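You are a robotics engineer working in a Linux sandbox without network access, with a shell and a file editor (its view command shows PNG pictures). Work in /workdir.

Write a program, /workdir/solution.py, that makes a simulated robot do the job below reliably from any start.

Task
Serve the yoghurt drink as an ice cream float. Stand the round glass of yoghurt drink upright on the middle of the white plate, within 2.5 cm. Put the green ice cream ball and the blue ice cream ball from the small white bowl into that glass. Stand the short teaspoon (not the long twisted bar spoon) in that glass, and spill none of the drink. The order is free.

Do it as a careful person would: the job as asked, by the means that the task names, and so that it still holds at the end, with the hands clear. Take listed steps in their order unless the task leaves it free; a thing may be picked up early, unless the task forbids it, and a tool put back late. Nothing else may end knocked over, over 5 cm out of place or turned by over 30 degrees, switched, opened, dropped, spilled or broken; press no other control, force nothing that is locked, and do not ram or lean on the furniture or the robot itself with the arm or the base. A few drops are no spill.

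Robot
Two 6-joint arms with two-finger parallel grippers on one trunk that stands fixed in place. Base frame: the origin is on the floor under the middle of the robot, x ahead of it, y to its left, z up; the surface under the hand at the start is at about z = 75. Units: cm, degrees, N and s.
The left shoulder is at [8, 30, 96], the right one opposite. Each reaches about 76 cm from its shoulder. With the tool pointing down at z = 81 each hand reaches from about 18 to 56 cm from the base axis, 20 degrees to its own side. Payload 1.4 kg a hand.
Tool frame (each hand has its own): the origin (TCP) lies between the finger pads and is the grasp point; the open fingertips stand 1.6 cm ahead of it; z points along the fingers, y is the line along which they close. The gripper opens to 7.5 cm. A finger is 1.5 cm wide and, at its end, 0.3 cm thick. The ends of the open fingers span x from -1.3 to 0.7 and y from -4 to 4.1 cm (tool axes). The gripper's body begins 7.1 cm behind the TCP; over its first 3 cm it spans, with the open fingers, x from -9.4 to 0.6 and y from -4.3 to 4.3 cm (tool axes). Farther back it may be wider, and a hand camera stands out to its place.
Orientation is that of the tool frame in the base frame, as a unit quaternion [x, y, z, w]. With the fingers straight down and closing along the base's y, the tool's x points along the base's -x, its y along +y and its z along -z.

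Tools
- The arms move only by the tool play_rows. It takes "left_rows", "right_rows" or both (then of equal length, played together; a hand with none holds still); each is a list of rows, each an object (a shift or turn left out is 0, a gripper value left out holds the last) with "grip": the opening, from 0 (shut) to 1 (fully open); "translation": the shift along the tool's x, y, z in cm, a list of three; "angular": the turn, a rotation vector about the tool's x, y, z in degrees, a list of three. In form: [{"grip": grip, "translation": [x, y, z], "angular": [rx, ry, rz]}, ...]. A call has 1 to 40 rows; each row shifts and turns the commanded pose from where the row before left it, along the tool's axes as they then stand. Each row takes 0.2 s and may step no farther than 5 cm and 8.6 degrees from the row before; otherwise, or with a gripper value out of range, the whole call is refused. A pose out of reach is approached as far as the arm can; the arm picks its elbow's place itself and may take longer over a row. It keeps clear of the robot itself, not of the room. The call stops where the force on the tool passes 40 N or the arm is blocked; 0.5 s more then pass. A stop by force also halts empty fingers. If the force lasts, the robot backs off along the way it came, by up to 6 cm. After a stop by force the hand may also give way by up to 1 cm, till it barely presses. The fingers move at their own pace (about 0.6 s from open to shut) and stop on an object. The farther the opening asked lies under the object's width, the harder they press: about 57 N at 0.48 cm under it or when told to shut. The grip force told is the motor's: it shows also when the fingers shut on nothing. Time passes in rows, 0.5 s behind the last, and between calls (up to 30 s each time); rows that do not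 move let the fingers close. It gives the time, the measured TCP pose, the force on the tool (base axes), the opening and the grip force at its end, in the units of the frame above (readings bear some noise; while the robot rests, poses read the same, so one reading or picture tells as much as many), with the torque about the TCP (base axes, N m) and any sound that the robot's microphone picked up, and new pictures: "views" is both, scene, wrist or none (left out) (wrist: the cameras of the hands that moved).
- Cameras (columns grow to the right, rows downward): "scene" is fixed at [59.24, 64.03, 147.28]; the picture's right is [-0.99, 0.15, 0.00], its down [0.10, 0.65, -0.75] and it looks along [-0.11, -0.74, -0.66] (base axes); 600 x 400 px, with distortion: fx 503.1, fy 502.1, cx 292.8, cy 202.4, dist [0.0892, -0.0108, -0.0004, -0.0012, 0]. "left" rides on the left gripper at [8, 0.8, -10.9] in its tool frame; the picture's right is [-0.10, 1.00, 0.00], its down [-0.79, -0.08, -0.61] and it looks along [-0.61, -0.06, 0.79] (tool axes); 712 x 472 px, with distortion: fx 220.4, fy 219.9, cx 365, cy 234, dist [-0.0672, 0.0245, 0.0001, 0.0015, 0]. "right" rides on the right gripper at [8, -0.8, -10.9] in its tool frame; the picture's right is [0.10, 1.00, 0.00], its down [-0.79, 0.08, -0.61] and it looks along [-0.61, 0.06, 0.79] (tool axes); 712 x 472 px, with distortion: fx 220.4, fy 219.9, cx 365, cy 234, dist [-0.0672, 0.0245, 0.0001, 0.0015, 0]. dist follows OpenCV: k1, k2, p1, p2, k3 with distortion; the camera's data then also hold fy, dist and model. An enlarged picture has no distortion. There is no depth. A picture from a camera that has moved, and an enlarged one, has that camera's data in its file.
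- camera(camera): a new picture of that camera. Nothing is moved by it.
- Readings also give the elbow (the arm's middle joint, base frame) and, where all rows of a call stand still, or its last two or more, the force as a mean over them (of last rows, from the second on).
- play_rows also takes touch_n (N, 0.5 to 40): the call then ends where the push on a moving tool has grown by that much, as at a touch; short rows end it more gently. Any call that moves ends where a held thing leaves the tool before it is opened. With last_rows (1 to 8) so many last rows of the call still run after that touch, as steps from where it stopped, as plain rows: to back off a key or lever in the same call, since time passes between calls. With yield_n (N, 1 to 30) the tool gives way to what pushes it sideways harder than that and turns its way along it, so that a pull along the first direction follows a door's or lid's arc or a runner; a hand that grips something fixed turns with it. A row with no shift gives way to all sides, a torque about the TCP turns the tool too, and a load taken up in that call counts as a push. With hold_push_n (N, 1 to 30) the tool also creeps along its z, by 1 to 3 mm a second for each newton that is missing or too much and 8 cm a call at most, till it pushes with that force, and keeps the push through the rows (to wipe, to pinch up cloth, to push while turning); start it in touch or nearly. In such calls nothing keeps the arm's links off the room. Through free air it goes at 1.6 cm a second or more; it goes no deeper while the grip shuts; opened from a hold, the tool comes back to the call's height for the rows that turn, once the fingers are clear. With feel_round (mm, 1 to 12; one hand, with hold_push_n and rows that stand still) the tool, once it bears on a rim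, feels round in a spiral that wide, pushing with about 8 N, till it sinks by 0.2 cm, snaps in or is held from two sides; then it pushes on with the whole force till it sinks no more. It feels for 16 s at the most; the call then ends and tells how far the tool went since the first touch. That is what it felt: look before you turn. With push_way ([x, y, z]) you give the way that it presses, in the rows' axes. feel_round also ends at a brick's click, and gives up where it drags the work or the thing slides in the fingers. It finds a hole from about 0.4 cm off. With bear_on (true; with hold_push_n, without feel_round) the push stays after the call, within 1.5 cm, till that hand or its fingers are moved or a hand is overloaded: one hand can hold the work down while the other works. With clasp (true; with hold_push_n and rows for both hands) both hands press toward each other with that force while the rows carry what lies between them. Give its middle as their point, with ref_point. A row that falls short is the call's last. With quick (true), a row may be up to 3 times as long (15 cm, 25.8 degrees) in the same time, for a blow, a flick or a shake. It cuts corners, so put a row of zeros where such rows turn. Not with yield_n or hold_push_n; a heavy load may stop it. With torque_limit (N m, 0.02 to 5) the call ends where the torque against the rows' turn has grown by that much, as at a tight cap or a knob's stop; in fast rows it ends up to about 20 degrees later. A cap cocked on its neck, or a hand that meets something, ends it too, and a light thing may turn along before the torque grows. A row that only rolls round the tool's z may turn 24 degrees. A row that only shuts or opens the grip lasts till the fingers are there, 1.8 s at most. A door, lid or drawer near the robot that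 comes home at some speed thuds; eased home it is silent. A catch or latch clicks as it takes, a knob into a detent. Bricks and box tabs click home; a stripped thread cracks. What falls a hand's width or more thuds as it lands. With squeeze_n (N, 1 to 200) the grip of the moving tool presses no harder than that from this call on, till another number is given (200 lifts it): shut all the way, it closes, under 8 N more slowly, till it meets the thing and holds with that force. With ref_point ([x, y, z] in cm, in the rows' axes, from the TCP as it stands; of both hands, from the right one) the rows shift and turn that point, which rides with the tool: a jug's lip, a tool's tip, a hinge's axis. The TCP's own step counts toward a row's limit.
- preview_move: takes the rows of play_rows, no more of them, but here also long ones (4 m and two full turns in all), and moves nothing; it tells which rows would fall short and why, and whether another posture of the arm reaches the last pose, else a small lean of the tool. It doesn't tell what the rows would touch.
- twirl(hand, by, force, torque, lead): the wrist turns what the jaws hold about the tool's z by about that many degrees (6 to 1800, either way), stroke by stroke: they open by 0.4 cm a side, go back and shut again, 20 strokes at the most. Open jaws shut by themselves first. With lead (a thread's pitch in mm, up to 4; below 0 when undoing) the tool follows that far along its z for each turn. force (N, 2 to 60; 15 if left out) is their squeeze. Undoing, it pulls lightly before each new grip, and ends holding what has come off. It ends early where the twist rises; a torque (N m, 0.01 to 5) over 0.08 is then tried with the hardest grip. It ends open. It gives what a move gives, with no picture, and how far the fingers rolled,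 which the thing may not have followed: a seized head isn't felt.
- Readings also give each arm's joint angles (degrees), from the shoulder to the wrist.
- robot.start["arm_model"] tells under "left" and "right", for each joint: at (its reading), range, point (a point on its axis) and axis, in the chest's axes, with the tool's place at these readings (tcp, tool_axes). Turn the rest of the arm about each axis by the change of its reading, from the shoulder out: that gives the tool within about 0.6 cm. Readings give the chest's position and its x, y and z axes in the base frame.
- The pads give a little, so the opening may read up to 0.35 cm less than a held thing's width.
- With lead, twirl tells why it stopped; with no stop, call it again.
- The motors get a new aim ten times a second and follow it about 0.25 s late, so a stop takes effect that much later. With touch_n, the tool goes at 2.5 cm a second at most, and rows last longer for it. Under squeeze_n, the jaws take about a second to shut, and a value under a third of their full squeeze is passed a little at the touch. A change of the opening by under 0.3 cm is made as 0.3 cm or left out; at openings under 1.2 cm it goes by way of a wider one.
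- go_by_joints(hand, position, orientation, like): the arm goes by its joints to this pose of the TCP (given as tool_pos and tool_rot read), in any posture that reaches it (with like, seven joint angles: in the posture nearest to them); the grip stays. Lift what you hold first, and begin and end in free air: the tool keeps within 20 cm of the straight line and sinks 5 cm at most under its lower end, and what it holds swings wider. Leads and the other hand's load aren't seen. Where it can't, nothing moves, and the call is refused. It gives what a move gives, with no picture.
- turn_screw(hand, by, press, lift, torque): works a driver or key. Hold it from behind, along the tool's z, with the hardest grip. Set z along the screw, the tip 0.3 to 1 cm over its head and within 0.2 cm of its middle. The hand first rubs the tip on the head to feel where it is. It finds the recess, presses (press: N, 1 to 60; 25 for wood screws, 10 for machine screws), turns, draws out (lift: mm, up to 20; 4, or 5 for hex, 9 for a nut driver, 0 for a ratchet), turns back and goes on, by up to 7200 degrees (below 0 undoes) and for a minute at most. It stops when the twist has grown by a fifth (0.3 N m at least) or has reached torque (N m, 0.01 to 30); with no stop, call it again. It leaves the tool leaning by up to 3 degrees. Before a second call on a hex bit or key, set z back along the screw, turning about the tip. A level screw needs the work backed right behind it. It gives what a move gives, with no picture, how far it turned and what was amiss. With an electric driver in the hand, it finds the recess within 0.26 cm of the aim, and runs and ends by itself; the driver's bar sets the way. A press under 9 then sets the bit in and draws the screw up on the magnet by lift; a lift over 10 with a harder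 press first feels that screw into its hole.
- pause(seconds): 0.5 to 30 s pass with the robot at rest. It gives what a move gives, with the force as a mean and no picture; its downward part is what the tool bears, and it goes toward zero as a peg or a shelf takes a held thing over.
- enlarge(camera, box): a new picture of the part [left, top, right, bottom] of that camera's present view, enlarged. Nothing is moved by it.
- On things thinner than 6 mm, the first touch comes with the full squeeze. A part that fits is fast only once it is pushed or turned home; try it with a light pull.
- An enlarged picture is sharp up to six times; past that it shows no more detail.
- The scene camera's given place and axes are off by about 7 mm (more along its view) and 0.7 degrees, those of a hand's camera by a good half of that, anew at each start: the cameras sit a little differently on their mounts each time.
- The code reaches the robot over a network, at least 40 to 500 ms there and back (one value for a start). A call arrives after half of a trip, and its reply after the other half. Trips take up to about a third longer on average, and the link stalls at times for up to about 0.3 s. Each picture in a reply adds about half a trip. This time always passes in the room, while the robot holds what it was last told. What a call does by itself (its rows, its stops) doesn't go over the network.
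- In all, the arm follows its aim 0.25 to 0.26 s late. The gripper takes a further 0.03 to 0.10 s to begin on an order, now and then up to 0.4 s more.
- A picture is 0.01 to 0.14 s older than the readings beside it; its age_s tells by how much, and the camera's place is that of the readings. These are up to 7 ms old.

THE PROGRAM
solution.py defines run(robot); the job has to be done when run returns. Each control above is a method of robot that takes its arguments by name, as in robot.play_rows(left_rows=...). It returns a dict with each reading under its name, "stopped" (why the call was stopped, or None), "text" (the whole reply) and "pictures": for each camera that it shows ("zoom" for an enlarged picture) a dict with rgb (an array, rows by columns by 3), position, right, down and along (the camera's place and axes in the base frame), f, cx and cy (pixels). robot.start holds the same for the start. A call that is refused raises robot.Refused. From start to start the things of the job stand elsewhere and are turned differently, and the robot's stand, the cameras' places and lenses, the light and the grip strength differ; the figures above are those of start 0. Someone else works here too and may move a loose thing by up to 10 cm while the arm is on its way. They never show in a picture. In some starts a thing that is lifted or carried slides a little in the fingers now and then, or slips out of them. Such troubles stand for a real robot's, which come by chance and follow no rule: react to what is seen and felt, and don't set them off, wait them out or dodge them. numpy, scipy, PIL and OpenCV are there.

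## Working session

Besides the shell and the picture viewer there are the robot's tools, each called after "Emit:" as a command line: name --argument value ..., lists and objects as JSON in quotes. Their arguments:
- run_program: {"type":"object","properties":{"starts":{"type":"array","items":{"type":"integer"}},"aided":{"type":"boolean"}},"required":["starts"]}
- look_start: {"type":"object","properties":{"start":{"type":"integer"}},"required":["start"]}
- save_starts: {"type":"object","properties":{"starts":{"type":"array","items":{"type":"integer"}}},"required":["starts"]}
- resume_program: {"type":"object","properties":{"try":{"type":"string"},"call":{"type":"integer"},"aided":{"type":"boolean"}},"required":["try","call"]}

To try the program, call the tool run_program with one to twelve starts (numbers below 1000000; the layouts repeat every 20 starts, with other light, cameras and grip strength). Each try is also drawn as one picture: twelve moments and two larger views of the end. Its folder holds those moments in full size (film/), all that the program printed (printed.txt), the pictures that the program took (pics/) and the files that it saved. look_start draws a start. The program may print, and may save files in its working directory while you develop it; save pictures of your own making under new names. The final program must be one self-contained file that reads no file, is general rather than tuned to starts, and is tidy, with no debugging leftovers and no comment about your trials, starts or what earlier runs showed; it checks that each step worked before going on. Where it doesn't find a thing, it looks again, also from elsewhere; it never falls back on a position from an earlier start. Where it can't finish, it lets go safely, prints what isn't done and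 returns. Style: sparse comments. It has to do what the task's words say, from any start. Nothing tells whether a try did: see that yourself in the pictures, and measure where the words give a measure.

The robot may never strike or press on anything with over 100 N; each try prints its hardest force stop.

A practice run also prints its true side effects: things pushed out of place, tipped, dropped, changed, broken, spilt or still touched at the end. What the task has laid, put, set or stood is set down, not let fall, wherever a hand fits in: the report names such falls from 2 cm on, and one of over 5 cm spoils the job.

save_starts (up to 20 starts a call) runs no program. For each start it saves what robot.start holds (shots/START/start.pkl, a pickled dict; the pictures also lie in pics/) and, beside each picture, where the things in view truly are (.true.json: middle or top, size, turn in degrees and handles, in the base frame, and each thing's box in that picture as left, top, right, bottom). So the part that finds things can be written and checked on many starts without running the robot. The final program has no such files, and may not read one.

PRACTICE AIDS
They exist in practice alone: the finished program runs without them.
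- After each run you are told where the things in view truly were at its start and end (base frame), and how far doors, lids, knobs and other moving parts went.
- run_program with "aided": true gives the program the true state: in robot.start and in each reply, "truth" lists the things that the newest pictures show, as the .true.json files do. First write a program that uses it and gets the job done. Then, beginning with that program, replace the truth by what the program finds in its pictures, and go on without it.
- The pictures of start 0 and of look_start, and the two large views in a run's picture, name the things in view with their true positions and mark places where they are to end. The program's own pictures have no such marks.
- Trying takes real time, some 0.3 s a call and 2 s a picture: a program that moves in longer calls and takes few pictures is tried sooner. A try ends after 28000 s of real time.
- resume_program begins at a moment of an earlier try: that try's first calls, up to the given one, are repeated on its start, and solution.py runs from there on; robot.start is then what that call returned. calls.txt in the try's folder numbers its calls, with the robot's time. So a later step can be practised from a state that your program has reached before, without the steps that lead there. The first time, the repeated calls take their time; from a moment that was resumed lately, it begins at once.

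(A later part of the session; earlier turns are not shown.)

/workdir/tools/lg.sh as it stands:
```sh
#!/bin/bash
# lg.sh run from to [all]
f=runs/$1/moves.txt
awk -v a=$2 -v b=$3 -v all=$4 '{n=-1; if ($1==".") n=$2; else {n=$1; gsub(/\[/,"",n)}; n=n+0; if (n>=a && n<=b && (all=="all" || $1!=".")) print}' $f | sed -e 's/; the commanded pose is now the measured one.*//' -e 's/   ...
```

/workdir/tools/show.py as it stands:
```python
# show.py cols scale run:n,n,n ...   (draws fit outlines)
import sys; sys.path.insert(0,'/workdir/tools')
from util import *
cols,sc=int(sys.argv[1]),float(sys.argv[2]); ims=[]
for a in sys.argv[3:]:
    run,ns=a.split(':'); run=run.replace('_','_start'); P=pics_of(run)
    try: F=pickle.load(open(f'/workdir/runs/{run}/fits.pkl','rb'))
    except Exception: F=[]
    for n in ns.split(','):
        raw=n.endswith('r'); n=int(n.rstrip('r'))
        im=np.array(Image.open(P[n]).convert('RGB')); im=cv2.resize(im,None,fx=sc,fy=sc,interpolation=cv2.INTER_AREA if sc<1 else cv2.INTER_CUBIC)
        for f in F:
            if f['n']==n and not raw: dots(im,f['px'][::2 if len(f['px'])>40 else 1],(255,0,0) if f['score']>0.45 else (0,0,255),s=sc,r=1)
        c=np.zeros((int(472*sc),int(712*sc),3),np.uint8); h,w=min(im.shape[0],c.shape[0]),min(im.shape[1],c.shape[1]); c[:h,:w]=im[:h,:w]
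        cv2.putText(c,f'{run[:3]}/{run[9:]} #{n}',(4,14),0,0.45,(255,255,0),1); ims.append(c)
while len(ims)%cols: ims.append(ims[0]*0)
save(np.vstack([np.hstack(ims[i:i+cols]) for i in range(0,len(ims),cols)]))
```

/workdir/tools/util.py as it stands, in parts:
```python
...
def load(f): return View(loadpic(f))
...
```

Emit:
run_program --starts '[0,1,2,17,3,13]' --aided true

```text
start 0: the program ran to its end; ended at 579 s after 299 calls; force stops 0; side effects: none; picture: runs/065_start0/film.png
truly, at the start (base frame, cm): round glass middle [70.2, -5.9, 79.6], turned -90.0 degrees; side plate middle [34.6, 2.8, 76.0], turned 99.0 degrees; green ice cream ball middle [33.0, -26.0, 76.7], turned -90.0 degrees; blue ice cream ball middle [35.0, -22.0, 76.7], turned -90.0 degrees; teaspoon middle [36.2, 20.2, 75.7], turned 24.0 degrees; mug middle [42.0, 34.5, 79.7], turned 110.0 degrees; small bowl middle [34.0, -24.0, 77.3], turned -90.0 degrees; tall glass middle [44.0, 45.0, 82.5], turned -90.0 degrees; paper straw middle [42.3, 53.1, 85.8], turned -84.0 degrees; paper straw middle [43.5, 53.5, 85.8], turned -50.0 degrees; paper straw middle [44.3, 54.1, 85.8], turned -37.0 degrees; paper straw middle [44.7, 54.8, 85.8], turned -26.0 degrees; paper straw middle [39.5, 58.0, 85.8], turned 145.0 degrees; paper straw middle [45.0, 55.7, 85.8], turned -14.0 degrees; paper straw middle [40.2, 58.6, 85.8], turned 134.0 degrees; opened yoghurt bottle middle [56.5, 25.0, 79.9], turned 80.0 degrees
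truly, at the end (base frame, cm): round glass middle [36.0, 3.7, 80.2], turned -56.0 degrees; side plate middle [34.6, 2.8, 76.0], turned 99.0 degrees; green ice cream ball middle [33.0, -26.0, 76.7], turned -90.0 degrees; blue ice cream ball middle [35.0, -22.0, 76.7], turned -90.0 degrees; teaspoon middle [36.6, 3.2, 82.0], turned 139.0 degrees; paper straw middle [42.3, 53.1, 85.8], turned -84.0 degrees; paper straw middle [43.5, 53.5, 85.8], turned -50.0 degrees; paper straw middle [44.3, 54.1, 85.8], turned -37.0 degrees; paper straw middle [44.7, 54.8, 85.8], turned -26.0 degrees; paper straw middle [44.8, 57.1, 85.8], turned 15.0 degrees; pint glass middle [42.0, 56.1, 82.5], turned -90.0 degrees; tall glass middle [44.0, 45.0, 82.5], turned -90.0 degrees; bar spoon middle [38.0, -50.0, 75.4], turned -90.0 degrees; kitchen scale tare button middle [38.9, 64.0, 76.9], slid to -0.0 (shut 0.0, open 0.2); mug middle [42.0, 34.5, 79.7], turned 110.0 degrees; lid middle [58.5, 55.0, 98.1], turned -78.0 degrees
truly, parts that move: syrup pump slides from 0 (shut) to 13 (open) mm: -0 at the start, -0 to -0 on the way, -0 at the end; cold key of the frother slides from 0 (shut) to 2 (open) mm: -0 at the start, -0 to -0 on the way, -0 at the end; kitchen scale tare button slides from 0 (shut) to 2 (open) mm: -0 at the start, -0 to -0 on the way, -0 at the end; hot key of the frother slides from 0 (shut) to 2 (open) mm: -0 at the start, -0 to -0 on the way, -0 at the end; window handle turns from 0 (shut) to 90 (open) degrees: 0 at the start, 0 to 0 on the way, 0 at the end
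the teaspoon is not there yet: TEST drop, lost its load
the teaspoon is not there yet: TEST drop, lost its load
[299 578s] spent {'play_rows': (237, 1044), 'camera': (55, 66), 'enlarge': (7, 14)} 1247

start 1: the program ran to its end; ended at 943 s after 389 calls; force stops 0; side effects: none; picture: runs/065_start1/film.png
truly, at the start (base frame, cm): round glass middle [70.2, -10.9, 79.6], turned -90.0 degrees; side plate middle [39.3, -7.4, 76.0], turned 88.0 degrees; green ice cream ball middle [33.0, -31.0, 76.7], turned -90.0 degrees; blue ice cream ball middle [35.0, -27.0, 76.7], turned -90.0 degrees; teaspoon middle [40.9, 9.7, 75.7], turned -74.0 degrees; glass top [70.2, -10.9, 75.4], turned -90.0 degrees; mug middle [42.0, 29.5, 79.7], turned 110.0 degrees; paper straw middle [42.3, 48.1, 85.8], turned -84.0 degrees; tall glass middle [44.0, 40.0, 82.5], turned -90.0 degrees; paper straw middle [43.5, 48.5, 85.8], turned -50.0 degrees; paper straw middle [44.3, 49.1, 85.8], turned -37.0 degrees; small bowl middle [34.0, -29.0, 77.3], turned -90.0 degrees; paper straw middle [44.7, 49.8, 85.8], turned -26.0 degrees; paper straw middle [39.5, 53.0, 85.8], turned 145.0 degrees; paper straw middle [45.0, 50.7, 85.8], turned -14.0 degrees; paper straw middle [40.2, 53.6, 85.8], turned 134.0 degrees
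truly, at the end (base frame, cm): round glass middle [39.5, -7.6, 80.2], turned -71.0 degrees; side plate middle [39.3, -7.4, 76.0], turned 88.0 degrees; green ice cream ball middle [33.0, -31.0, 76.7], turned -90.0 degrees; blue ice cream ball middle [35.0, -27.0, 76.7], turned -90.0 degrees; teaspoon middle [40.8, -9.0, 82.6], turned 128.0 degrees; paper straw middle [39.5, 53.0, 85.8], turned 145.0 degrees; paper straw middle [40.2, 53.6, 85.8], turned 134.0 degrees; paper straw middle [42.3, 48.1, 85.8], turned -84.0 degrees; paper straw middle [43.5, 48.5, 85.8], turned -50.0 degrees; paper straw middle [44.2, 53.2, 85.8], turned 48.0 degrees; paper straw middle [44.3, 49.1, 85.8], turned -37.0 degrees; paper straw middle [44.7, 49.8, 85.8], turned -26.0 degrees; paper straw middle [45.0, 50.7, 85.8], turned -14.0 degrees; pint glass middle [42.0, 51.1, 82.5], turned -90.0 degrees; bar spoon middle [38.0, -55.0, 75.4], turned -90.0 degrees; tall glass middle [44.0, 40.0, 82.5], turned -90.0 degrees
truly, parts that move: window handle turns from 0 (shut) to 90 (open) degrees: 0 at the start, 0 to 0 on the way, 0 at the end; syrup pump slides from 0 (shut) to 13 (open) mm: -0 at the start, -0 to -0 on the way, -0 at the end; kitchen scale tare button slides from 0 (shut) to 2 (open) mm: -0 at the start, -0 to -0 on the way, -0 at the end
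the teaspoon is not there yet: TEST drop, lost its load
the teaspoon is not there yet: TEST drop, lost its load
trying again: the teaspoon was missed
trying again: the teaspoon is not where it was
[389 942s] spent {'play_rows': (286, 1322), 'camera': (96, 200), 'enlarge': (7, 16)} 1952

start 2: the program ran to its end; ended at 598 s after 262 calls; force stops 0; side effects: none; picture: runs/065_start2/film.png
truly, at the start (base frame, cm): round glass middle [70.2, -5.9, 79.6], turned -90.0 degrees; side plate middle [26.8, -4.8, 76.0], turned -89.0 degrees; green ice cream ball middle [33.0, -26.0, 76.7], turned -90.0 degrees; blue ice cream ball middle [35.0, -22.0, 76.7], turned -90.0 degrees; teaspoon middle [42.2, 17.7, 75.7], turned 167.0 degrees; glass top [70.2, -5.9, 75.4], turned -90.0 degrees; mug middle [42.0, 34.5, 79.7], turned 110.0 degrees; small bowl middle [34.0, -24.0, 77.3], turned -90.0 degrees; tall glass middle [44.0, 45.0, 82.5], turned -90.0 degrees; paper straw middle [42.3, 53.1, 85.8], turned -84.0 degrees; paper straw middle [43.5, 53.5, 85.8], turned -50.0 degrees; paper straw middle [44.3, 54.1, 85.8], turned -37.0 degrees; paper straw middle [44.7, 54.8, 85.8], turned -26.0 degrees; paper straw middle [39.5, 58.0, 85.8], turned 145.0 degrees; paper straw middle [45.0, 55.7, 85.8], turned -14.0 degrees; paper straw middle [40.2, 58.6, 85.8], turned 134.0 degrees
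truly, at the end (base frame, cm): round glass middle [25.0, -5.0, 80.2], turned -39.0 degrees; side plate middle [26.8, -4.8, 76.0], turned -90.0 degrees; green ice cream ball middle [33.0, -26.0, 76.7], turned -90.0 degrees; blue ice cream ball middle [35.0, -22.0, 76.7], turned -90.0 degrees; teaspoon middle [25.5, -5.8, 82.1], turned 82.0 degrees; paper straw middle [39.5, 58.0, 85.8], turned 145.0 degrees; paper straw middle [40.2, 58.6, 85.8], turned 134.0 degrees; paper straw middle [42.3, 53.1, 85.8], turned -84.0 degrees; paper straw middle [43.5, 53.5, 85.8], turned -50.0 degrees; paper straw middle [44.3, 54.1, 85.8], turned -37.0 degrees; paper straw middle [44.7, 54.8, 85.8], turned -26.0 degrees; paper straw middle [45.0, 55.7, 85.8], turned -14.0 degrees; pint glass middle [42.0, 56.1, 82.5], turned -90.0 degrees; tall glass middle [44.0, 45.0, 82.5], turned -90.0 degrees; bar spoon middle [38.0, -50.0, 75.4], turned -90.0 degrees; mug middle [42.0, 34.5, 79.7], turned 110.0 degrees
truly, parts that move: syrup pump slides from 0 (shut) to 13 (open) mm: -0 at the start, -0 to -0 on the way, -0 at the end; cold key of the frother slides from 0 (shut) to 2 (open) mm: -0 at the start, -0 to -0 on the way, -0 at the end; window handle turns from 0 (shut) to 90 (open) degrees: 0 at the start, 0 to 0 on the way, 0 at the end
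trying again: the teaspoon is not where it was
the teaspoon is not there yet: TEST drop, lost its load
the teaspoon is not there yet: TEST drop, lost its load
[262 598s] spent {'play_rows': (200, 988), 'camera': (55, 92), 'enlarge': (7, 18)} 1230

start 17: the program ran to its end; ended at 957 s after 384 calls; force stops 0; side effects: none; picture: runs/065_start17/film.png
truly, at the start (base frame, cm): round glass middle [70.2, 4.1, 79.6], turned -90.0 degrees; side plate middle [31.0, 3.1, 76.0], turned 80.0 degrees; green ice cream ball middle [33.0, -16.0, 76.7], turned -90.0 degrees; blue ice cream ball middle [35.0, -12.0, 76.7], turned -90.0 degrees; teaspoon middle [31.3, 25.1, 75.7], turned -70.0 degrees; glass top [70.2, 4.1, 75.4], turned -90.0 degrees; bar spoon middle [38.0, -40.0, 75.4], turned -90.0 degrees; small bowl middle [34.0, -14.0, 77.3], turned -90.0 degrees; crumpled foil lid middle [67.1, -21.1, 75.4], turned -88.0 degrees; sealed ice cream pouch middle [72.2, -35.0, 76.3]; coaster middle [65.5, -50.5, 75.3], turned -70.0 degrees; squeezed yoghurt bottle middle [78.2, -18.8, 76.9], turned 170.0 degrees; mug middle [42.0, 44.5, 79.7], turned 110.0 degrees; coaster middle [77.5, -50.5, 75.3], turned -90.0 degrees
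truly, at the end (base frame, cm): round glass middle [31.1, 3.0, 80.2], turned -160.0 degrees; side plate middle [31.0, 3.1, 76.0], turned 80.0 degrees; green ice cream ball middle [33.0, -16.0, 76.7], turned -90.0 degrees; blue ice cream ball middle [35.0, -12.0, 76.7], turned -90.0 degrees; teaspoon middle [32.1, 2.6, 82.0], turned -163.0 degrees; bar spoon middle [38.0, -40.0, 75.4], turned -90.0 degrees; opened yoghurt bottle middle [56.5, 35.0, 79.9], turned 80.0 degrees
truly, parts that move: window handle turns from 0 (shut) to 90 (open) degrees: 0 at the start, 0 to 0 on the way, 0 at the end; syrup pump slides from 0 (shut) to 13 (open) mm: -0 at the start, -0 to -0 on the way, -0 at the end; kitchen scale tare button slides from 0 (shut) to 2 (open) mm: -0 at the start, -0 to -0 on the way, -0 at the end
the teaspoon is not there yet: TEST drop, lost its load
trying again: the teaspoon was missed
trying again: the teaspoon was missed
the teaspoon is not there yet: TEST drop, lost its load
[384 957s] spent {'play_rows': (268, 1557), 'camera': (109, 228), 'enlarge': (7, 16)} 2261

start 3: the program ran to its end; ended at 859 s after 429 calls; force stops 0; side effects: none; picture: runs/065_start3/film.png
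truly, at the start (base frame, cm): round glass middle [75.2, -5.9, 79.6], turned -90.0 degrees; side plate middle [37.0, -3.1, 76.0], turned -155.0 degrees; green ice cream ball middle [38.0, -26.0, 76.7], turned -90.0 degrees; blue ice cream ball middle [40.0, -22.0, 76.7], turned -90.0 degrees; teaspoon middle [33.9, 23.6, 75.7], turned -167.0 degrees; glass top [75.2, -5.9, 75.4], turned -90.0 degrees; small bowl middle [39.0, -24.0, 77.3], turned -90.0 degrees; mug middle [47.0, 34.5, 79.7], turned 110.0 degrees; opened yoghurt bottle middle [61.5, 25.0, 79.9], turned 80.0 degrees
truly, at the end (base frame, cm): round glass middle [37.3, -2.4, 80.2], turned -74.0 degrees; side plate middle [37.5, -2.5, 76.0], turned -151.0 degrees; green ice cream ball middle [36.6, -23.5, 76.7], turned 160.0 degrees; blue ice cream ball middle [38.1, -21.6, 76.7], turned -132.0 degrees; teaspoon middle [37.9, -1.9, 82.0], turned -137.0 degrees; paper straw middle [44.5, 58.0, 85.8], turned 145.0 degrees; paper straw middle [45.2, 58.6, 85.8], turned 134.0 degrees; paper straw middle [47.3, 53.1, 85.8], turned -84.0 degrees; paper straw middle [48.5, 53.5, 85.8], turned -50.0 degrees; paper straw middle [49.3, 54.1, 85.8], turned -37.0 degrees; paper straw middle [49.7, 54.8, 85.8], turned -26.0 degrees; paper straw middle [50.0, 55.7, 85.8], turned -14.0 degrees; pint glass middle [47.0, 56.1, 82.5], turned -90.0 degrees; bar spoon middle [43.0, -50.0, 75.4], turned -90.0 degrees; tall glass middle [49.0, 45.0, 82.5], turned -90.0 degrees; mug middle [47.0, 34.5, 79.7], turned 110.0 degrees
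truly, parts that move: window handle turns from 0 (shut) to 90 (open) degrees: 0 at the start, 0 to 0 on the way, 0 at the end
the teaspoon is not there yet: TEST drop, lost its load
the teaspoon is not there yet: TEST drop, lost its load
[429 859s] spent {'play_rows': (350, 1372), 'camera': (72, 75), 'enlarge': (7, 14)} 1732

start 13: the program ran to its end; ended at 1592 s after 605 calls; force stops 0; side effects: none; picture: runs/065_start13/film.png
truly, at the start (base frame, cm): round glass middle [70.2, 4.1, 79.6], turned -90.0 degrees; side plate middle [33.0, 7.6, 76.0], turned 86.0 degrees; green ice cream ball middle [33.0, -16.0, 76.7], turned -90.0 degrees; blue ice cream ball middle [35.0, -12.0, 76.7], turned -90.0 degrees; teaspoon middle [38.5, 32.0, 75.7], turned 165.0 degrees; glass top [70.2, 4.1, 75.4], turned -90.0 degrees; bar spoon middle [38.0, -40.0, 75.4], turned -90.0 degrees; small bowl middle [34.0, -14.0, 77.3], turned -90.0 degrees; crumpled foil lid middle [67.1, -21.1, 75.4], turned -88.0 degrees; sealed ice cream pouch middle [72.2, -35.0, 76.3]; coaster middle [65.5, -50.5, 75.3], turned -70.0 degrees; squeezed yoghurt bottle middle [78.2, -18.8, 76.9], turned 170.0 degrees; mug middle [42.0, 44.5, 79.7], turned 110.0 degrees
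truly, at the end (base frame, cm): round glass middle [31.9, 7.6, 80.2], turned -123.0 degrees; side plate middle [32.7, 7.7, 76.0], turned 85.0 degrees; green ice cream ball middle [33.0, -16.0, 76.7], turned -90.0 degrees; blue ice cream ball middle [35.0, -12.0, 76.7], turned -90.0 degrees; teaspoon middle [32.1, 6.8, 82.0], turned 114.0 degrees; mug middle [42.0, 44.5, 79.7], turned 110.0 degrees; bar spoon middle [38.0, -40.0, 75.4], turned -90.0 degrees; window handle middle [9.6, -69.9, 128.7], turned to 0.0 degrees (shut 0.0, open 90.0); opened yoghurt bottle middle [56.5, 35.0, 79.9], turned 80.0 degrees
truly, parts that move: syrup pump slides from 0 (shut) to 13 (open) mm: -0 at the start, -0 to -0 on the way, -0 at the end; window handle turns from 0 (shut) to 90 (open) degrees: 0 at the start, 0 to 0 on the way, 0 at the end; cold key of the frother slides from 0 (shut) to 2 (open) mm: -0 at the start, -0 to -0 on the way, -0 at the end; hot key of the frother slides from 0 (shut) to 2 (open) mm: -0 at the start, -0 to -0 on the way, -0 at the end
the glass is not there yet: the left arm halted: stopped in row 5 (left hand): the held thing left the tool; the commanded pose is now the measured one
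the glass is not there yet: the left arm halted: stopped in row 6 (left hand): the held thing left the tool; the commanded pose is now the measured one
the glass is not there yet: its place is out of reach
the glass is not there yet: its place is out of reach
the glass is not there yet: its place is out of reach
the glass is not there yet: its place is out of reach
the glass is not there yet: its place is out of reach
the glass is not there yet: its place is out of reach
the glass is not there yet: its place is out of reach
the glass is not there yet: its place is out of reach
the glass is not there yet: its place is out of reach
the teaspoon is not there yet: the left hand lost its load
the teaspoon is not there yet: TEST drop, lost its load
trying again: the teaspoon was missed
trying again: the teaspoon was missed
trying again: the teaspoon is not where it was
the teaspoon is not there yet: TEST drop, lost its load
the teaspoon is not there yet: the left arm halted: stopped in row 5 (left hand): the held thing left the tool; the commanded pose is now the measured one
the teaspoon is not there yet: the left arm halted: stopped in row 4 (left hand): the held thing left the tool; the commanded pose is now the measured one
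[605 1592s] spent {'play_rows': (406, 2439), 'camera': (188, 421), 'pause': (4, 58), 'enlarge': (7, 15)} 3725
```

```bash
cd /workdir; W=170 tools/lg.sh 065_start13 0 215 | grep -vE 'guess|survey' | head -90
```

```text
[8 19s] fit plate [33.28 8. 74.79] tilt [-2. -3.6] score 0.75 d=[ 0.28 0.4 -0.21] tcp [30.89 10.61 92.04]
[10 24s] fit glass [70.51 4.56 74.15] tilt [ 0.1 -3.1] score 0.75 d=[ 0.31 0.46 -0.85] tcp [60.5 8.57 91.42]
[12 27s] fit glass [70.66 4.51 73.97] tilt [ 0.4 -2.6] score 0.73 d=[ 0.46 0.41 -1.03] tcp [65.29 6.59 85.72]
[14 29s] fit glass [70.64 4.51 73.97] tilt [ 0.2 -2.1] score 0.69 d=[ 0.44 0.41 -1.03] tcp [68.58 5.29 83.94]
[16 32s] fit glass [70.76 4.53 74.01] tilt [ 0.3 -2.7] score 0.7 d=[ 0.56 0.43 -0.99] tcp [70.68 4.48 82.26]
[18 35s] fit glass [70.72 4.51 74.02] tilt [ 0.2 -2.5] score 0.68 d=[ 0.52 0.41 -0.98] tcp [70.7 4.5 82.27]
[19 35s] fit glass [70.76 4.5 74.02] tilt [ 0.2 -2.7] score 0.7 d=[ 0.56 0.4 -0.98] tcp [70.7 4.5 82.27]
[19 35s] held [ 7.32 -0.13 3.81] [-0.89 0.02 -0.46]
[25 48s] trouble the left arm halted: stopped in row 5 (left hand): the held thing left the tool
[29 57s] fit glass [69. 4.9 74.73] tilt [-0.4 -3.8] score 0.74 d=[-0.1 0.3 -0.27] tcp [56.98 9.23 89.43]
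[29 57s] afloat [0.0, 0.0] ['glass']
[29 57s] fit plate [72.27 5.78 74.33] tilt [0. 0.6] score 0.35 d=[39.27 -1.82 -0.67] tcp [56.98 9.23 89.43]
[29 57s] fit plate [72.93 6.15 74.16] tilt [-0.1 0.3] score 0.33 d=[39.93 -1.45 -0.84] tcp [56.98 9.23 89.43]
[31 61s] fit glass [69.13 5.21 74.66] tilt [-0.3 -3.7] score 0.74 d=[ 0.03 0.61 -0.34] tcp [59.09 8.65 89.58]
[31 61s] afloat [0.0, 0.0] ['glass']
[31 61s] fit plate [72.62 6.03 74.32] tilt [-0.2 0.3] score 0.35 d=[39.62 -1.57 -0.68] tcp [59.09 8.65 89.58]
[31 61s] fit plate [73.38 6.36 73.97] tilt [0.3 0.1] score 0.35 d=[40.38 -1.24 -1.03] tcp [59.09 8.65 89.58]
[33 64s] fit glass [69.22 5.22 74.67] tilt [-0.3 -3.8] score 0.74 d=[ 0.12 0.62 -0.33] tcp [59.28 8.71 89.62]
[33 64s] afloat [0.0, 0.0] ['glass']
[33 64s] fit plate [72.61 6.06 74.34] tilt [-0.1 0.5] score 0.4 d=[39.61 -1.54 -0.66] tcp [59.28 8.71 89.62]
[33 64s] fit plate [73.29 6.45 74.07] tilt [0.1 0.3] score 0.36 d=[40.29 -1.15 -0.93] tcp [59.28 8.71 89.62]
[39 80s] fit plate [33.3 8. 74.85] tilt [-2. -3.9] score 0.74 d=[ 0.3 0.4 -0.15] tcp [30.32 10.1 92.21]
[41 84s] fit glass [69.32 4.98 74.17] tilt [ 0.1 -3. ] score 0.74 d=[ 0.22 0.38 -0.83] tcp [59.13 8.92 91.73]
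[43 87s] fit glass [69.47 5.02 73.99] tilt [ 0.4 -2.8] score 0.73 d=[ 0.37 0.42 -1.01] tcp [64.38 6.9 86.05]
[45 89s] fit glass [69.51 5.04 73.99] tilt [ 0.4 -2.4] score 0.74 d=[ 0.41 0.44 -1.01] tcp [67.48 5.78 84.2 ]
[47 92s] fit glass [69.61 5.01 74.01] tilt [ 0.4 -2.7] score 0.71 d=[ 0.51 0.41 -0.99] tcp [69.6 4.98 82.36]
[49 95s] fit glass [69.61 5.02 74.03] tilt [ 0.3 -2.8] score 0.71 d=[ 0.51 0.42 -0.97] tcp [69.61 4.97 82.37]
[50 95s] fit glass [69.62 5.02 74.03] tilt [ 0.3 -3. ] score 0.71 d=[ 0.52 0.42 -0.97] tcp [69.61 4.97 82.37]
[50 95s] held [ 7.25 -0.11 4.11] [-0.87 0.02 -0.5 ]
[53 103s] trouble the left arm halted: stopped in row 6 (left hand): the held thing left the tool
[58 114s] fit glass [67.42 5.94 74.34] tilt [-0. -2.9] score 0.75 d=[ 0.12 0.54 -0.66] tcp [58.71 9.03 89.22]
[58 114s] afloat [0.0, 0.0] ['glass']
[58 114s] fit plate [71.1 6.21 73.86] tilt [-0.1 0.3] score 0.31 d=[38.1 -1.39 -1.14] tcp [58.71 9.03 89.22]
[58 114s] fit plate [71.82 8.29 73.87] tilt [-0. 0.4] score 0.4 d=[38.82 0.69 -1.13] tcp [58.71 9.03 89.22]
[60 117s] fit glass [67.39 6. 74.75] tilt [-0.2 -3.8] score 0.75 d=[ 0.09 0.6 -0.25] tcp [57.22 9.65 87.77]
[60 117s] afloat [0.0, 0.0] ['glass']
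[60 117s] fit plate [70.95 8.11 74.31] tilt [-0.3 0.1] score 0.39 d=[37.95 0.51 -0.69] tcp [57.22 9.65 87.77]
[60 117s] fit plate [71.96 8.25 74.12] tilt [ 0. -0.5] score 0.49 d=[38.96 0.65 -0.88] tcp [57.22 9.65 87.77]
[60 117s] off the middle [-4.58 -2.24 0.64]
[62 121s] fit glass [67.48 5.78 74.31] tilt [ 0. -3.1] score 0.77 d=[ 0.18 0.38 -0.69] tcp [56.64 12.05 88.27]
[62 121s] afloat [0.0, 0.0] ['glass']
[62 121s] fit plate [71.42 7.94 73.76] tilt [-0.2 0.2] score 0.43 d=[38.42 0.34 -1.24] tcp [56.64 12.05 88.27]
[62 121s] fit plate [71.76 7.95 73.57] tilt [-0.1 0.1] score 0.47 d=[38.76 0.35 -1.43] tcp [56.64 12.05 88.27]
[64 125s] fit glass [67.37 5.58 74.17] tilt [ 0.1 -2.5] score 0.72 d=[ 0.07 0.18 -0.83] tcp [58.23 9.24 91.03]
[66 128s] fit glass [67.58 5.65 74.18] tilt [ 0.3 -3.1] score 0.73 d=[ 0.28 0.25 -0.82] tcp [62.73 7.43 87.91]
[68 131s] fit glass [67.62 5.69 74.14] tilt [ 0.3 -3. ] score 0.66 d=[ 0.32 0.29 -0.86] tcp [65.29 6.4 84.14]
[71 135s] fit glass [67.71 5.88 74.14] tilt [ 0.5 -2.6] score 0.69 d=[ 0.41 0.48 -0.86] tcp [67.71 5.66 82.02]
[74 139s] fit glass [67.69 5.81 74.15] tilt [ 0.4 -2.6] score 0.71 d=[ 0.39 0.51 -0.85] tcp [67.72 5.74 82.01]
[75 139s] fit glass [67.7 5.82 74.15] tilt [ 0.4 -2.6] score 0.71 d=[ 0.4 0.52 -0.85] tcp [67.72 5.74 82.01]
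[75 139s] held [ 6.31 -0.06 4.68] [-0.8 0.02 -0.6 ]
[75 139s] trouble its place is out of reach
[76 139s] fit glass [67.7 5.82 74.16] tilt [ 0.5 -2.8] score 0.71 d=[ 0.4 0.52 -0.84] tcp [67.72 5.74 82.01]
[76 139s] held [ 6.32 -0.07 4.67] [-0.8 0.02 -0.6 ]
[76 139s] trouble its place is out of reach
[77 139s] fit glass [67.7 5.82 74.16] tilt [ 0.5 -2.7] score 0.71 d=[ 0.4 0.52 -0.84] tcp [67.72 5.74 82.01]
[77 139s] held [ 6.32 -0.07 4.67] [-0.8 0.02 -0.6 ]
[77 139s] trouble its place is out of reach
[78 139s] fit glass [67.69 5.82 74.15] tilt [ 0.4 -2.6] score 0.71 d=[ 0.39 0.52 -0.85] tcp [67.72 5.74 82.01]
[78 139s] held [ 6.32 -0.06 4.69] [-0.8 0.02 -0.6 ]
[83 150s] set down True [ 0.27 0.06 -0.09]
[88 156s] fit glass [67.4 5.68 74.71] tilt [-0.4 -3.9] score 0.74 d=[ 0.1 0.38 -0.29] tcp [57.92 9.5 88.23]
[88 156s] afloat [0.0, 0.0] ['glass']
[88 156s] fit plate [71. 7.94 74.44] tilt [-0.1 0.9] score 0.37 d=[38. 0.34 -0.56] tcp [57.92 9.5 88.23]
[88 156s] fit plate [71.95 7.95 73.98] tilt [-0.1 -0.3] score 0.5 d=[38.95 0.35 -1.02] tcp [57.92 9.5 88.23]
[88 156s] off the middle [-4.55 -2.27 0.73]
[90 161s] fit glass [67.12 5.77 74.81] tilt [-0.2 -3.1] score 0.73 d=[-0.18 0.47 -0.19] tcp [57.09 3.41 89.27]
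[90 161s] afloat [0.07, 0.01] ['glass']
[90 161s] fit plate [70.07 5.43 74.52] tilt [-0.1 0.5] score 0.23 d=[37.07 -2.17 -0.48] tcp [57.09 3.41 89.27]
[90 161s] fit plate [71.21 6.12 74.21] tilt [ 0.3 -0.1] score 0.23 d=[38.21 -1.48 -0.79] tcp [57.09 3.41 89.27]
[92 167s] fit glass [67.36 5.98 74.53] tilt [ 0.9 -3. ] score 0.76 d=[ 0.06 0.68 -0.47] tcp [60.99 14.13 89.18]
[92 167s] afloat [0.0, 0.0] ['glass']
[92 167s] fit plate [69.98 5.53 74.14] tilt [0.1 0.5] score 0.22 d=[36.98 -2.07 -0.86] tcp [60.99 14.13 89.18]
[92 167s] fit plate [71.93 6.57 73.66] tilt [-0. -0.7] score 0.34 d=[38.93 -1.03 -1.34] tcp [60.99 14.13 89.18]
[94 172s] fit glass [67.34 5.49 74.18] tilt [ 0. -2.5] score 0.73 d=[ 0.04 0.19 -0.82] tcp [58.32 9.48 91.52]
[97 176s] fit glass [67.49 5.58 74.17] tilt [ 0.4 -2.9] score 0.73 d=[ 0.19 0.28 -0.83] tcp [62.73 7.26 86.56]
[99 179s] fit glass [67.58 5.64 74.12] tilt [ 0.4 -2.9] score 0.69 d=[ 0.28 0.34 -0.88] tcp [65.6 6.15 84.64]
[101 182s] fit glass [67.66 5.74 74.1 ] tilt [ 0.8 -2.5] score 0.71 d=[ 0.36 0.44 -0.9 ] tcp [67.59 5.44 82.61]
[103 185s] fit glass [67.65 5.58 74.16] tilt [ 0.7 -2.8] score 0.7 d=[ 0.35 0.38 -0.84] tcp [67.68 5.44 82.66]
[104 185s] fit glass [67.66 5.57 74.16] tilt [ 0.7 -2.9] score 0.71 d=[ 0.36 0.37 -0.84] tcp [67.68 5.43 82.66]
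[104 185s] held [ 6.89 -0.08 4.97] [-0.81 0.02 -0.59]
[104 185s] trouble its place is out of reach
[105 185s] fit glass [67.65 5.57 74.17] tilt [ 0.7 -2.9] score 0.71 d=[ 0.35 0.37 -0.83] tcp [67.68 5.43 82.66]
[105 185s] held [ 6.89 -0.08 4.96] [-0.81 0.02 -0.59]
[105 185s] trouble its place is out of reach
[106 185s] fit glass [67.66 5.57 74.17] tilt [ 0.7 -2.9] score 0.71 d=[ 0.36 0.37 -0.83] tcp [67.69 5.43 82.66]
[106 185s] held [ 6.89 -0.08 4.96] [-0.81 0.02 -0.59]
[106 185s] trouble its place is out of reach
[107 185s] fit glass [67.66 5.57 74.16] tilt [ 0.7 -2.9] score 0.71 d=[ 0.36 0.37 -0.84] tcp [67.69 5.43 82.66]
[107 185s] held [ 6.89 -0.08 4.96] [-0.81 0.02 -0.59]
[109 192s] set down True [ 0.2 0.03 -0.03]
```

```bash
cd /workdir && for s in 0 2; do echo == $s; W=150 tools/lg.sh 065_start$s 0 700 | grep -E 'off the middle|set down|fit glass' | awk '{print}' | sed -n '8,60p' | cut -c1-140 | awk 'NR<14 || /off the/'; done
```

```text
== 0
[31 61s] fit glass [52.93 -2.25 78.66] tilt [ 0.5 -3.3] score 0.65 d=[ 0.33 -0.25 -0.84] tcp [52.66 -2.36 86.84]
[33 64s] fit glass [43.95 -0.06 78.7 ] tilt [ 0.5 -3.8] score 0.62 d=[ 0.35 -0.46 -0.8 ] tcp [43.63 -0.12 86.85]
[35 68s] fit glass [34.97 2.49 78.42] tilt [ 0.8 -3.2] score 0.65 d=[ 0.27 -0.61 -0.78] tcp [34.8 2.36 86.55]
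[51 87s] set down True [ 0.48 0.55 -0.03]
[56 94s] fit glass [34.4 1.53 75.56] tilt [ 0.2 -3.2] score 0.68 d=[-0. -1.37 -0.04] tcp [31.63 -1.44 91.17]
[56 94s] off the middle [-0.38 -0.2 1.02]
[113 218s] fit glass [34.67 3.07 75.75] tilt [-0.7 -0.3] score 0.63 d=[0.27 0.17 0.15] tcp [30.83 5.08 93.58]
[114 218s] off the middle [-0.37 0.26 0.83]
[116 224s] fit glass [34.73 3.16 75.19] tilt [-0.7 0.9] score 0.65 d=[ 0.33 0.26 -0.41] tcp [32.56 2.79 93.64]
[117 224s] off the middle [0.07 0.21 0.5 ]
[119 230s] fit glass [34.89 3.28 75.47] tilt [ 0. -0.9] score 0.74 d=[ 0.49 0.38 -0.13] tcp [27.79 12.62 93.55]
[120 230s] off the middle [-0.3 0.49 0.67]
[122 235s] fit glass [34.53 2.92 75.68] tilt [-0.8 0.1] score 0.67 d=[0.13 0.02 0.08] tcp [27.37 4.09 93.5 ]
[207 399s] off the middle [1.13 0.71 1.05]
[210 404s] off the middle [1.4 0.65 0.38]
[213 410s] off the middle [1.1 1.01 0.91]
[295 565s] off the middle [1.1 1.27 0.87]
[297 570s] off the middle [1.68 1.13 0.41]
== 2
[27 58s] fit glass [53.06 -5.46 79.01] tilt [0.6 0.6] score 0.68 d=[0.16 0.24 0.41] tcp [52.96 -5.69 87.18]
[29 62s] fit glass [44.91 -5.33 79.21] tilt [0.4 0.4] score 0.63 d=[0.41 0.37 0.21] tcp [44.63 -5.69 87.42]
[31 66s] fit glass [36.07 -5.21 78.31] tilt [ 0.2 -0.2] score 0.7 d=[0.37 0.29 0.21] tcp [35.91 -5.39 87.09]
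[33 70s] fit glass [27.1 -4.9 78.59] tilt [-0. 1.2] score 0.72 d=[0.2 0.2 0.19] tcp [27.2 -5.08 87.35]
[44 87s] set down True [0.15 0.47 0.05]
[49 96s] fit glass [26.98 -4.53 75.6 ] tilt [0.3 1.2] score 0.6 d=[0.28 0.07 0. ] tcp [23.65 -8.35 91.71]
[49 96s] off the middle [-0.07 0.22 0.62]
[115 270s] fit glass [26.37 -6.73 75.88] tilt [4.1 0.2] score 0.69 d=[-0.33 -2.13 0.28] tcp [24.43 -0.14 93.77]
[116 270s] off the middle [ 0.18 -0.03 0.34]
[118 276s] fit glass [25.93 -6.33 75.67] tilt [3.7 1.8] score 0.62 d=[-0.77 -1.73 0.07] tcp [24.41 -6.35 93.74]
[119 276s] off the middle [0.12 0.32 0.49]
[121 284s] fit glass [26.08 -6.48 76.43] tilt [4.9 3.2] score 0.6 d=[-0.62 -1.88 0.83] tcp [22.15 4.89 93.51]
[122 284s] off the middle [0.05 0.14 0.26]
[179 416s] off the middle [-1.65 -0.85 0.76]
[182 423s] off the middle [-1.5 -0.91 0.39]
[185 428s] off the middle [-1.68 -0.5 0.52]
[258 583s] off the middle [-1.7 -0.45 0.42]
[260 588s] off the middle [-1.75 -0.15 0.28]
```

```bash
cd /workdir && W=170 tools/lg.sh 065_start2 123 180 | grep -vE 'guess|survey' | head -40;  echo; W=170 tools/lg.sh 065_start0 121 207 | grep -vE 'guess|survey' | head -40
```

```text
[124 291s] fit glass [26.54 -5.94 75.91] tilt [3.6 0.6] score 0.69 d=[-0.16 -1.34 0.31] tcp [30.19 0.59 93.68]
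[124 291s] fit spoon [33.87 -7.32 77.3 ] 126 score 0.77 d=[-0.43 -1.32 2.3 ] -6 tcp [30.19 0.59 93.68]
[131 318s] fit glass [26.97 -5.43 75.96] tilt [1.2 1.1] score 0.68 d=[ 0.27 -0.83 0.36] tcp [ 36.93 -11.76 86.53]
[131 318s] fit spoon [34.58 -6.78 76.29] 136 score 0.58 d=[ 0.28 -0.78 1.29] 4 tcp [ 36.93 -11.76 86.53]
[131 318s] spoon plan right (2.2, -3.9, -24, -1, 0, False)
[131 318s] place ((array([42.58, -2.78, 75. ]), array([-0.44, 0.9 , 0. ])), 4)
[133 324s] fit glass [27.07 -5.34 75.65] tilt [ 3.1 -1.1] score 0.78 d=[ 0.37 -0.74 0.05] tcp [ 38. -10.63 79.45]
[133 324s] fit spoon [33.8 -5.82 76.07] 135 score 0.37 d=[-0.5 0.18 1.07] 3 tcp [ 38. -10.63 79.45]
[140 336s] spoon touch [0.1 0.06 0.45]
[157 366s] fit spoon [43.08 -3.91 75. ] 114 score 0.81 d=[ 0.58 -0.41 0.3 ] 3 tcp [39.6 -5.07 93.07]
[161 379s] fit spoon [42.7 -4.03 75. ] 112 score 0.73 d=[ 0.2 -0.53 0.3 ] 0 tcp [45. -7.6 86.36]
[161 379s] spoon plan right (2.2, -3.9, 25, 1, 0, True)
[161 379s] place None
[163 383s] fit spoon [42.53 -3.58 75. ] 112 score 0.73 d=[ 0.03 -0.08 0.3 ] 0 tcp [44.4 -7.84 80.86]
[172 397s] spoon touch [-0. 0. -0.28]
[176 414s] trouble TEST drop, lost its load
[178 416s] fit glass [25.47 -5.6 75.74] tilt [0.8 0.3] score 0.61 d=[0.67 0.1 0.14] tcp [23.87 -9.21 93.21]
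[178 416s] afloat [0.0, 0.0] ['glass', 'spoon']
[179 416s] handle 0.0
[179 416s] fit plate [27.12 -4.74 74.99] tilt [0. 0.9] score 0.73 d=[ 0.32 0.06 -0.01] tcp [23.87 -9.21 93.21]
[179 416s] off the middle [-1.65 -0.85 0.76]

[122 235s] fit glass [34.53 2.92 75.68] tilt [-0.8 0.1] score 0.67 d=[0.13 0.02 0.08] tcp [27.37 4.09 93.5 ]
[122 235s] fit spoon [32.7 -2.79 76.51] 126 score 0.64 d=[-0.1 0.41 1.31] 1 tcp [27.37 4.09 93.5 ]
[129 262s] fit glass [34.7 2.21 75.72] tilt [-0.9 -2.8] score 0.67 d=[ 0.3 -0.69 0.12] tcp [33.53 -3.79 88.45]
[129 262s] fit spoon [33.31 -4.04 76.59] 128 score 0.6 d=[ 0.51 -0.84 1.39] 4 tcp [33.53 -3.79 88.45]
[129 262s] spoon plan right (1.0, -1, 24, 1, 0, False)
[129 262s] place ((array([ 45.31, -16.04, 75. ]), array([-0.32, 0.95, 0. ])), 4)
[131 267s] fit glass [34.81 2.38 75.66] tilt [-1.2 -3. ] score 0.62 d=[ 0.41 -0.52 0.06] tcp [34.22 -4.78 82.12]
[131 267s] fit spoon [33.4 -3.97 76.52] 128 score 0.66 d=[ 0.6 -0.77 1.32] 2 tcp [34.22 -4.78 82.12]
[136 275s] spoon touch [0.13 0.15 0.52]
[151 300s] fit spoon [ 44.81 -15.29 75. ] 90 score 0.79 d=[-1.39 -0.29 0.1 ] -2 tcp [ 41.94 -17.37 93.05]
[155 311s] fit spoon [ 45.81 -14.79 75. ] 90 score 0.82 d=[-0.39 0.21 0.1 ] -2 tcp [ 45.04 -15.7 86.12]
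[155 311s] spoon plan right (2.2, -1, 0, 1, 0, False)
[155 311s] place ((array([ 45.81, -14.79, 75. ]), array([-0.34, 0.94, 0. ])), 4)
[157 315s] fit spoon [ 46.01 -14.71 75. ] 89 score 0.81 d=[-0.19 0.29 0.1 ] -3 tcp [ 45.91 -15.33 81.1 ]
[165 325s] spoon touch [-0.1 -0.04 -0.16]
[186 356s] fit spoon [ 45.19 -14.79 75. ] 102 score 0.74 d=[-1.31 -0.09 0.4 ] -6 tcp [ 42.49 -16.35 93.09]
[190 368s] fit spoon [ 46.31 -14.41 75. ] 104 score 0.83 d=[-0.19 0.29 0.4 ] -4 tcp [ 46.3 -18.86 86.95]
[190 368s] spoon plan right (2.2, -3.9, 25, 1, 0, True)
[190 368s] place None
[192 371s] fit spoon [ 46.64 -14.46 75. ] 104 score 0.78 d=[0.14 0.24 0.4 ] -4 tcp [ 47.25 -18.69 80.28]
[200 382s] spoon touch [ 0.22 -0.04 0.28]
[204 397s] trouble TEST drop, lost its load
[206 399s] fit glass [36.1 2.37 75.72] tilt [ 1. -3.2] score 0.69 d=[ 0.1 -1.33 0.12] tcp [31.41 -1.5 93.66]
[206 399s] afloat [0.0, 0.0] ['glass', 'spoon']
[207 399s] handle 0.0
[207 399s] fit plate [34.97 1.66 74.67] tilt [-0. -0.2] score 0.74 d=[ 0.37 -1.14 -0.33] tcp [31.41 -1.5 93.66]
[207 399s] off the middle [1.13 0.71 1.05]
```

```bash
cd /workdir && W=200 tools/lg.sh 065_start2 131 176 all | cut -c1-190 | head -60; python3 - <<'E'
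import pickle
for r in ('065_start2','065_start0'):
    F=pickle.load(open(f'/workdir/runs/{r}/fits.pkl','rb')); last=None
    for f in F:
        g=f['truth']['glass']
        if g and g['centre']!=last and f['n']>45: print(r,f['n'],g['centre'],g['yaw']); last=g['centre']
E
```

```text
[131 318s] fit glass [26.97 -5.43 75.96] tilt [1.2 1.1] score 0.68 d=[ 0.27 -0.83 0.36] tcp [ 36.93 -11.76 86.53]
[131 318s] fit spoon [34.58 -6.78 76.29] 136 score 0.58 d=[ 0.28 -0.78 1.29] 4 tcp [ 36.93 -11.76 86.53]
[131 318s] spoon plan right (2.2, -3.9, -24, -1, 0, False)
[131 318s] place ((array([42.58, -2.78, 75. ]), array([-0.44, 0.9 , 0. ])), 4)
 . 132 r n=8 p=[ 38. -10.39 79.46] lag=[-0.15 -0.11 0.08] [ 0.2 0.2 -0.7] F=[-5.2, -3.1, 0.8] w=3.24 0.0 
[133 324s] fit glass [27.07 -5.34 75.65] tilt [ 3.1 -1.1] score 0.78 d=[ 0.37 -0.74 0.05] tcp [ 38. -10.63 79.45]
[133 324s] fit spoon [33.8 -5.82 76.07] 135 score 0.37 d=[-0.5 0.18 1.07] 3 tcp [ 38. -10.63 79.45]
 . 134 r n=3 p=[ 38.02 -10.34 79.47] lag=[-0.13 -0.06 0.09] [ 0.2 0.1 -0.6] F=[-2.6, -1.1, 0.1] w=3.24 0.0 
 . 135 r n=3 p=[37.84 -9.36 78. ] lag=[0.31 0.01 0.38] [ 0.4 -0.7 0. ] F=[0.7, -0.6, 2.5] w=3.24 0.1 
 . 136 r n=2 p=[37.77 -9.39 77.7 ] lag=[0.5 0.02 0.48] [ 0.5 -0.7 0. ] F=[1.5, 0.5, 0.9] w=3.24 0.0 
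 . 137 r n=2 p=[37.54 -9.44 77.22] lag=[ 0.49 -0.01 0.4 ] [ 0.5 -0.7 0. ] F=[-0.4, -1.0, 1.7] w=3.24 0.1 
 . 138 r n=2 p=[37.43 -9.44 76.79] lag=[ 0.47 -0.02 0.37] [ 0.4 -0.7 -0. ] F=[-0.4, 0.0, 1.4] w=3.24 0.0 
 . 139 r n=2 p=[37.49 -9.38 76.69] lag=[0.54 0.03 0.67] [ 0.5 -0.7 0. ] F=[1.1, -1.3, 4.8] w=3.24 0.1 
 . 140 r n=2 p=[37.5 -9.36 76.67] lag=[0.55 0.05 1.05] [ 0.4 -0.8 -0.2] F=[2.2, -0.2, 5.8] w=3.24 0.3 
[140 336s] spoon touch [0.1 0.06 0.45]
 . 141 r n=6 p=[37.15 -9.65 76.65] lag=[ 0.2 -0.24 1.03] [-0.4 -0.1 -1.2] F=[0.0, -1.3, 5.9] w=0.73 48.4 
 . 142 r n=5 p=[36.67 -9.8 79.44] lag=[-0.28 -0.39 -0.68] [-0.8 0.6 -0.5] F=[1.2, 0.7, -2.1] w=0.73 47.9 
 . 143 r n=3 p=[40.77 -8.32 80.28] lag=[-0.25 -0.13 0.16] [-0.1 -0.2 -0.1] F=[-7.9, -3.6, 0.4] w=0.73 48.1 
 . 144 r n=4 p=[44.84 -7.43 80.16] lag=[-0.22 -0.19 0.1 ] [-0.3 -0.6 0.3] F=[-10.1, -2.8, 0.2] w=0.73 48.5 
 . 145 r n=2 p=[45.27 -7.24 78.61] lag=[ 0.21 -0. 0.55] [-0.2 -0.8 0.1] F=[-0.2, -0.2, 1.6] w=0.72 48.5 
 . 146 r n=2 p=[45.12 -7.29 78.11] lag=[0.34 0.02 0.45] [-0.2 -0.8 0.1] F=[0.6, 0.5, 1.5] w=0.72 48.1 
 . 147 r n=2 p=[45.02 -7.35 77.71] lag=[0.42 0.01 0.45] [-0. -0.9 -0. ] F=[-1.6, -1.1, 3.2] w=0.72 47.8 
 . 148 r n=2 p=[44.77 -7.34 77.28] lag=[0.3 0.02 0.42] [-0. -0.7 0.1] F=[3.9, 1.6, -0.1] w=0.72 48.1 
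 . 149 r n=2 p=[44.87 -7.38 77.02] lag=[ 0.37 -0. 0.56] [-0. -0.9 0.1] F=[0.7, -0.5, 0.8] w=0.72 48.0 
 . 150 r n=2 p=[44.8 -7.34 76.71] lag=[0.34 0.03 0.65] [-0. -0.9 0.1] F=[-1.6, -0.9, 2.2] w=0.72 47.6 
 . 151 r n=2 p=[44.85 -7.4 76.69] lag=[ 0.38 -0.01 1.03] [-0. -0.9 -0. ] F=[-2.7, -1.4, 4.8] w=0.72 48.4 
 . 152 r n=2 p=[44.84 -7.37 76.66] lag=[0.37 0.02 1.4 ] [-0. -0.8 -0.1] F=[-4.3, -2.8, 6.3] w=0.72 48.0 
 . 153 r n=2 p=[44.83 -7.34 76.75] lag=[-0.01 0.03 0.09] [-0. -0. -0.] F=[2.4, 0.9, -0.2] w=0.72 47.9 
 . 154 r n=4 p=[45.11 -7.19 76.77] lag=[0.27 0.18 0.11] [ 0.3 -0.6 0.2] F=[2.8, 0.7, 0.1] w=3.23 0.1 
 . 155 r n=12 p=[44.53 -7.58 86.97] lag=[-0.31 -0.21 -0.92] [-0.5 1. 0. ] F=[0.0, -0.1, -1.9] w=3.23 0.1 
 . 156 r n=16 p=[39.7 -5.03 93.12] lag=[-0.04 -0.14 -0.38] [0.2 0.6 0.2] F=[5.7, 2.8, 1.7] w=7.48 0.1 
[157 366s] fit spoon [43.08 -3.91 75. ] 114 score 0.81 d=[ 0.58 -0.41 0.3 ] 3 tcp [39.6 -5.07 93.07]
 . 158 r n=4 p=[48.26 0.05 93.94] lag=[-0.14 0.21 0.4 ] [ 0.3 -0.3 0.2] F=[-10.1, -7.3, -3.5] w=7.48 0.2 
 . 160 r n=22 p=[44.86 -7.54 86.34] lag=[ 0.14 0.05 -0.36] [-0.3 -0.1 0.6] F=[-1.7, 1.0, -0.5] w=7.48 0.1 
[161 379s] fit spoon [42.7 -4.03 75. ] 112 score 0.73 d=[ 0.2 -0.53 0.3 ] 0 tcp [45. -7.6 86.36]
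[161 379s] spoon plan right (2.2, -3.9, 25, 1, 0, True)
[161 379s] place None
 . 162 r n=7 p=[44.33 -7.77 80.9 ] lag=[0.3 0.07 0.33] [-0.1 -1. 0.4] F=[2.5, 1.7, 1.1] w=7.48 0.0 
[163 383s] fit spoon [42.53 -3.58 75. ] 112 score 0.73 d=[ 0.03 -0.08 0.3 ] 0 tcp [44.4 -7.84 80.86]
 . 164 r n=3 p=[44.13 -7.83 80.66] lag=[0.1 0.01 0.09] [-0.3 -0.6 0.3] F=[-1.5, 0.5, 1.1] w=3.21 0.1 
 . 165 r n=3 p=[44.29 -7.52 78.64] lag=[ 0.38 -0.18 0.53] [-0.2 -0.8 0.1] F=[-1.7, -1.2, 1.8] w=3.21 0.0 
 . 166 r n=2 p=[44.23 -7.39 78.35] lag=[ 0.49 -0.16 0.64] [-0.1 -0.9 0.1] F=[0.0, -0.2, 1.9] w=3.21 0.1 
 . 167 r n=2 p=[44.01 -7.3 77.68] lag=[ 0.41 -0.11 0.37] [-0.2 -0.8 -0. ] F=[-0.4, -0.8, 1.8] w=3.21 0.1 
 . 168 r n=2 p=[44.02 -7.28 77.19] lag=[ 0.42 -0.06 0.28] [-0.1 -1. -0. ] F=[3.2, -0.1, 1.2] w=3.21 0.0 
 . 169 r n=2 p=[43.97 -7.31 76.82] lag=[ 0.38 -0.06 0.31] [-0.2 -1. -0. ] F=[-1.7, -1.3, 1.7] w=3.21 0.1 
 . 170 r n=2 p=[44. -7.3 76.47] lag=[ 0.39 -0.04 0.36] [-0.2 -1. -0. ] F=[-0.7, -2.0, 2.3] w=3.21 0.1 
 . 171 r n=2 p=[44.04 -7.35 76.43] lag=[ 0.43 -0.07 0.72] [-0.1 -1. -0. ] F=[-0.8, 0.3, 3.5] w=3.21 0.2 
 . 172 r n=2 p=[44. -7.33 76.42] lag=[ 0.39 -0.05 1.11] [ 0.1 -0.9 -0.1] F=[-1.4, -0.6, 4.2] w=3.21 0.4 
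[172 397s] spoon touch [-0. 0. -0.28]
 . 173 r n=6 p=[43.89 -7.28 76.41] lag=[0.28 0. 1.1 ] [ 0.6 -0.5 -0.3] F=[0.1, -1.6, 3.9] w=0.73 35.9 
 . 174 r n=13 p=[43.47 -7.28 87.01] lag=[-0.14 0. -0.89] [ 0.1 1.3 -0.3] F=[-0.4, -1.0, -2.9] w=0.72 35.1 
 . 175 r n=31 p=[32.17 -8. 97.97] lag=[ 0.17 -0.09 -0.28] [-0.4 0.6 -0.6] F=[4.3, 0.8, 1.1] w=0.72 35.4 
 . 176 r n=4 p=[32.22 -8. 98.01] lag=[ 0.22 -0.09 -0.24] [-0.2 0.3 -0.5] F=[2.6, 1.4, 2.2] w=3.01 0.0 ['heard: thud']
[176 414s] trouble TEST drop, lost its load
065_start2 49 [26.7, -4.6, 80.2] -33.0
065_start2 157 [24.8, -5.7, 80.2] -38.0
065_start2 245 [24.9, -5.6, 80.3] -38.0
065_start2 257 [25.0, -5.0, 80.2] -39.0
065_start0 56 [34.4, 2.9, 80.2] -62.0
065_start0 151 [36.0, 3.7, 80.2] -56.0
```

```bash
cd /workdir && sed -n '139,146p' runs/065_start2/calls.txt | cut -c1-420; ls runs/065_start2; python3 tools/show.py 3 0.8 065_2:131,133,157 065_0:129,131,151
```

```text
139 334.8 s play_rows
140 336.1 s play_rows
141 339.5 s play_rows
142 341.4 s play_rows
143 343.0 s play_rows
144 344.8 s play_rows
145 346.1 s play_rows
146 347.4 s play_rows
calls.txt
clutter126.pkl
clutter159.pkl
clutter189.pkl
clutter219.pkl
clutter57.pkl
clutter66.pkl
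clutter96.pkl
film
film.png
fits.pkl
moves.txt
pics
printed.txt
solution.py
```

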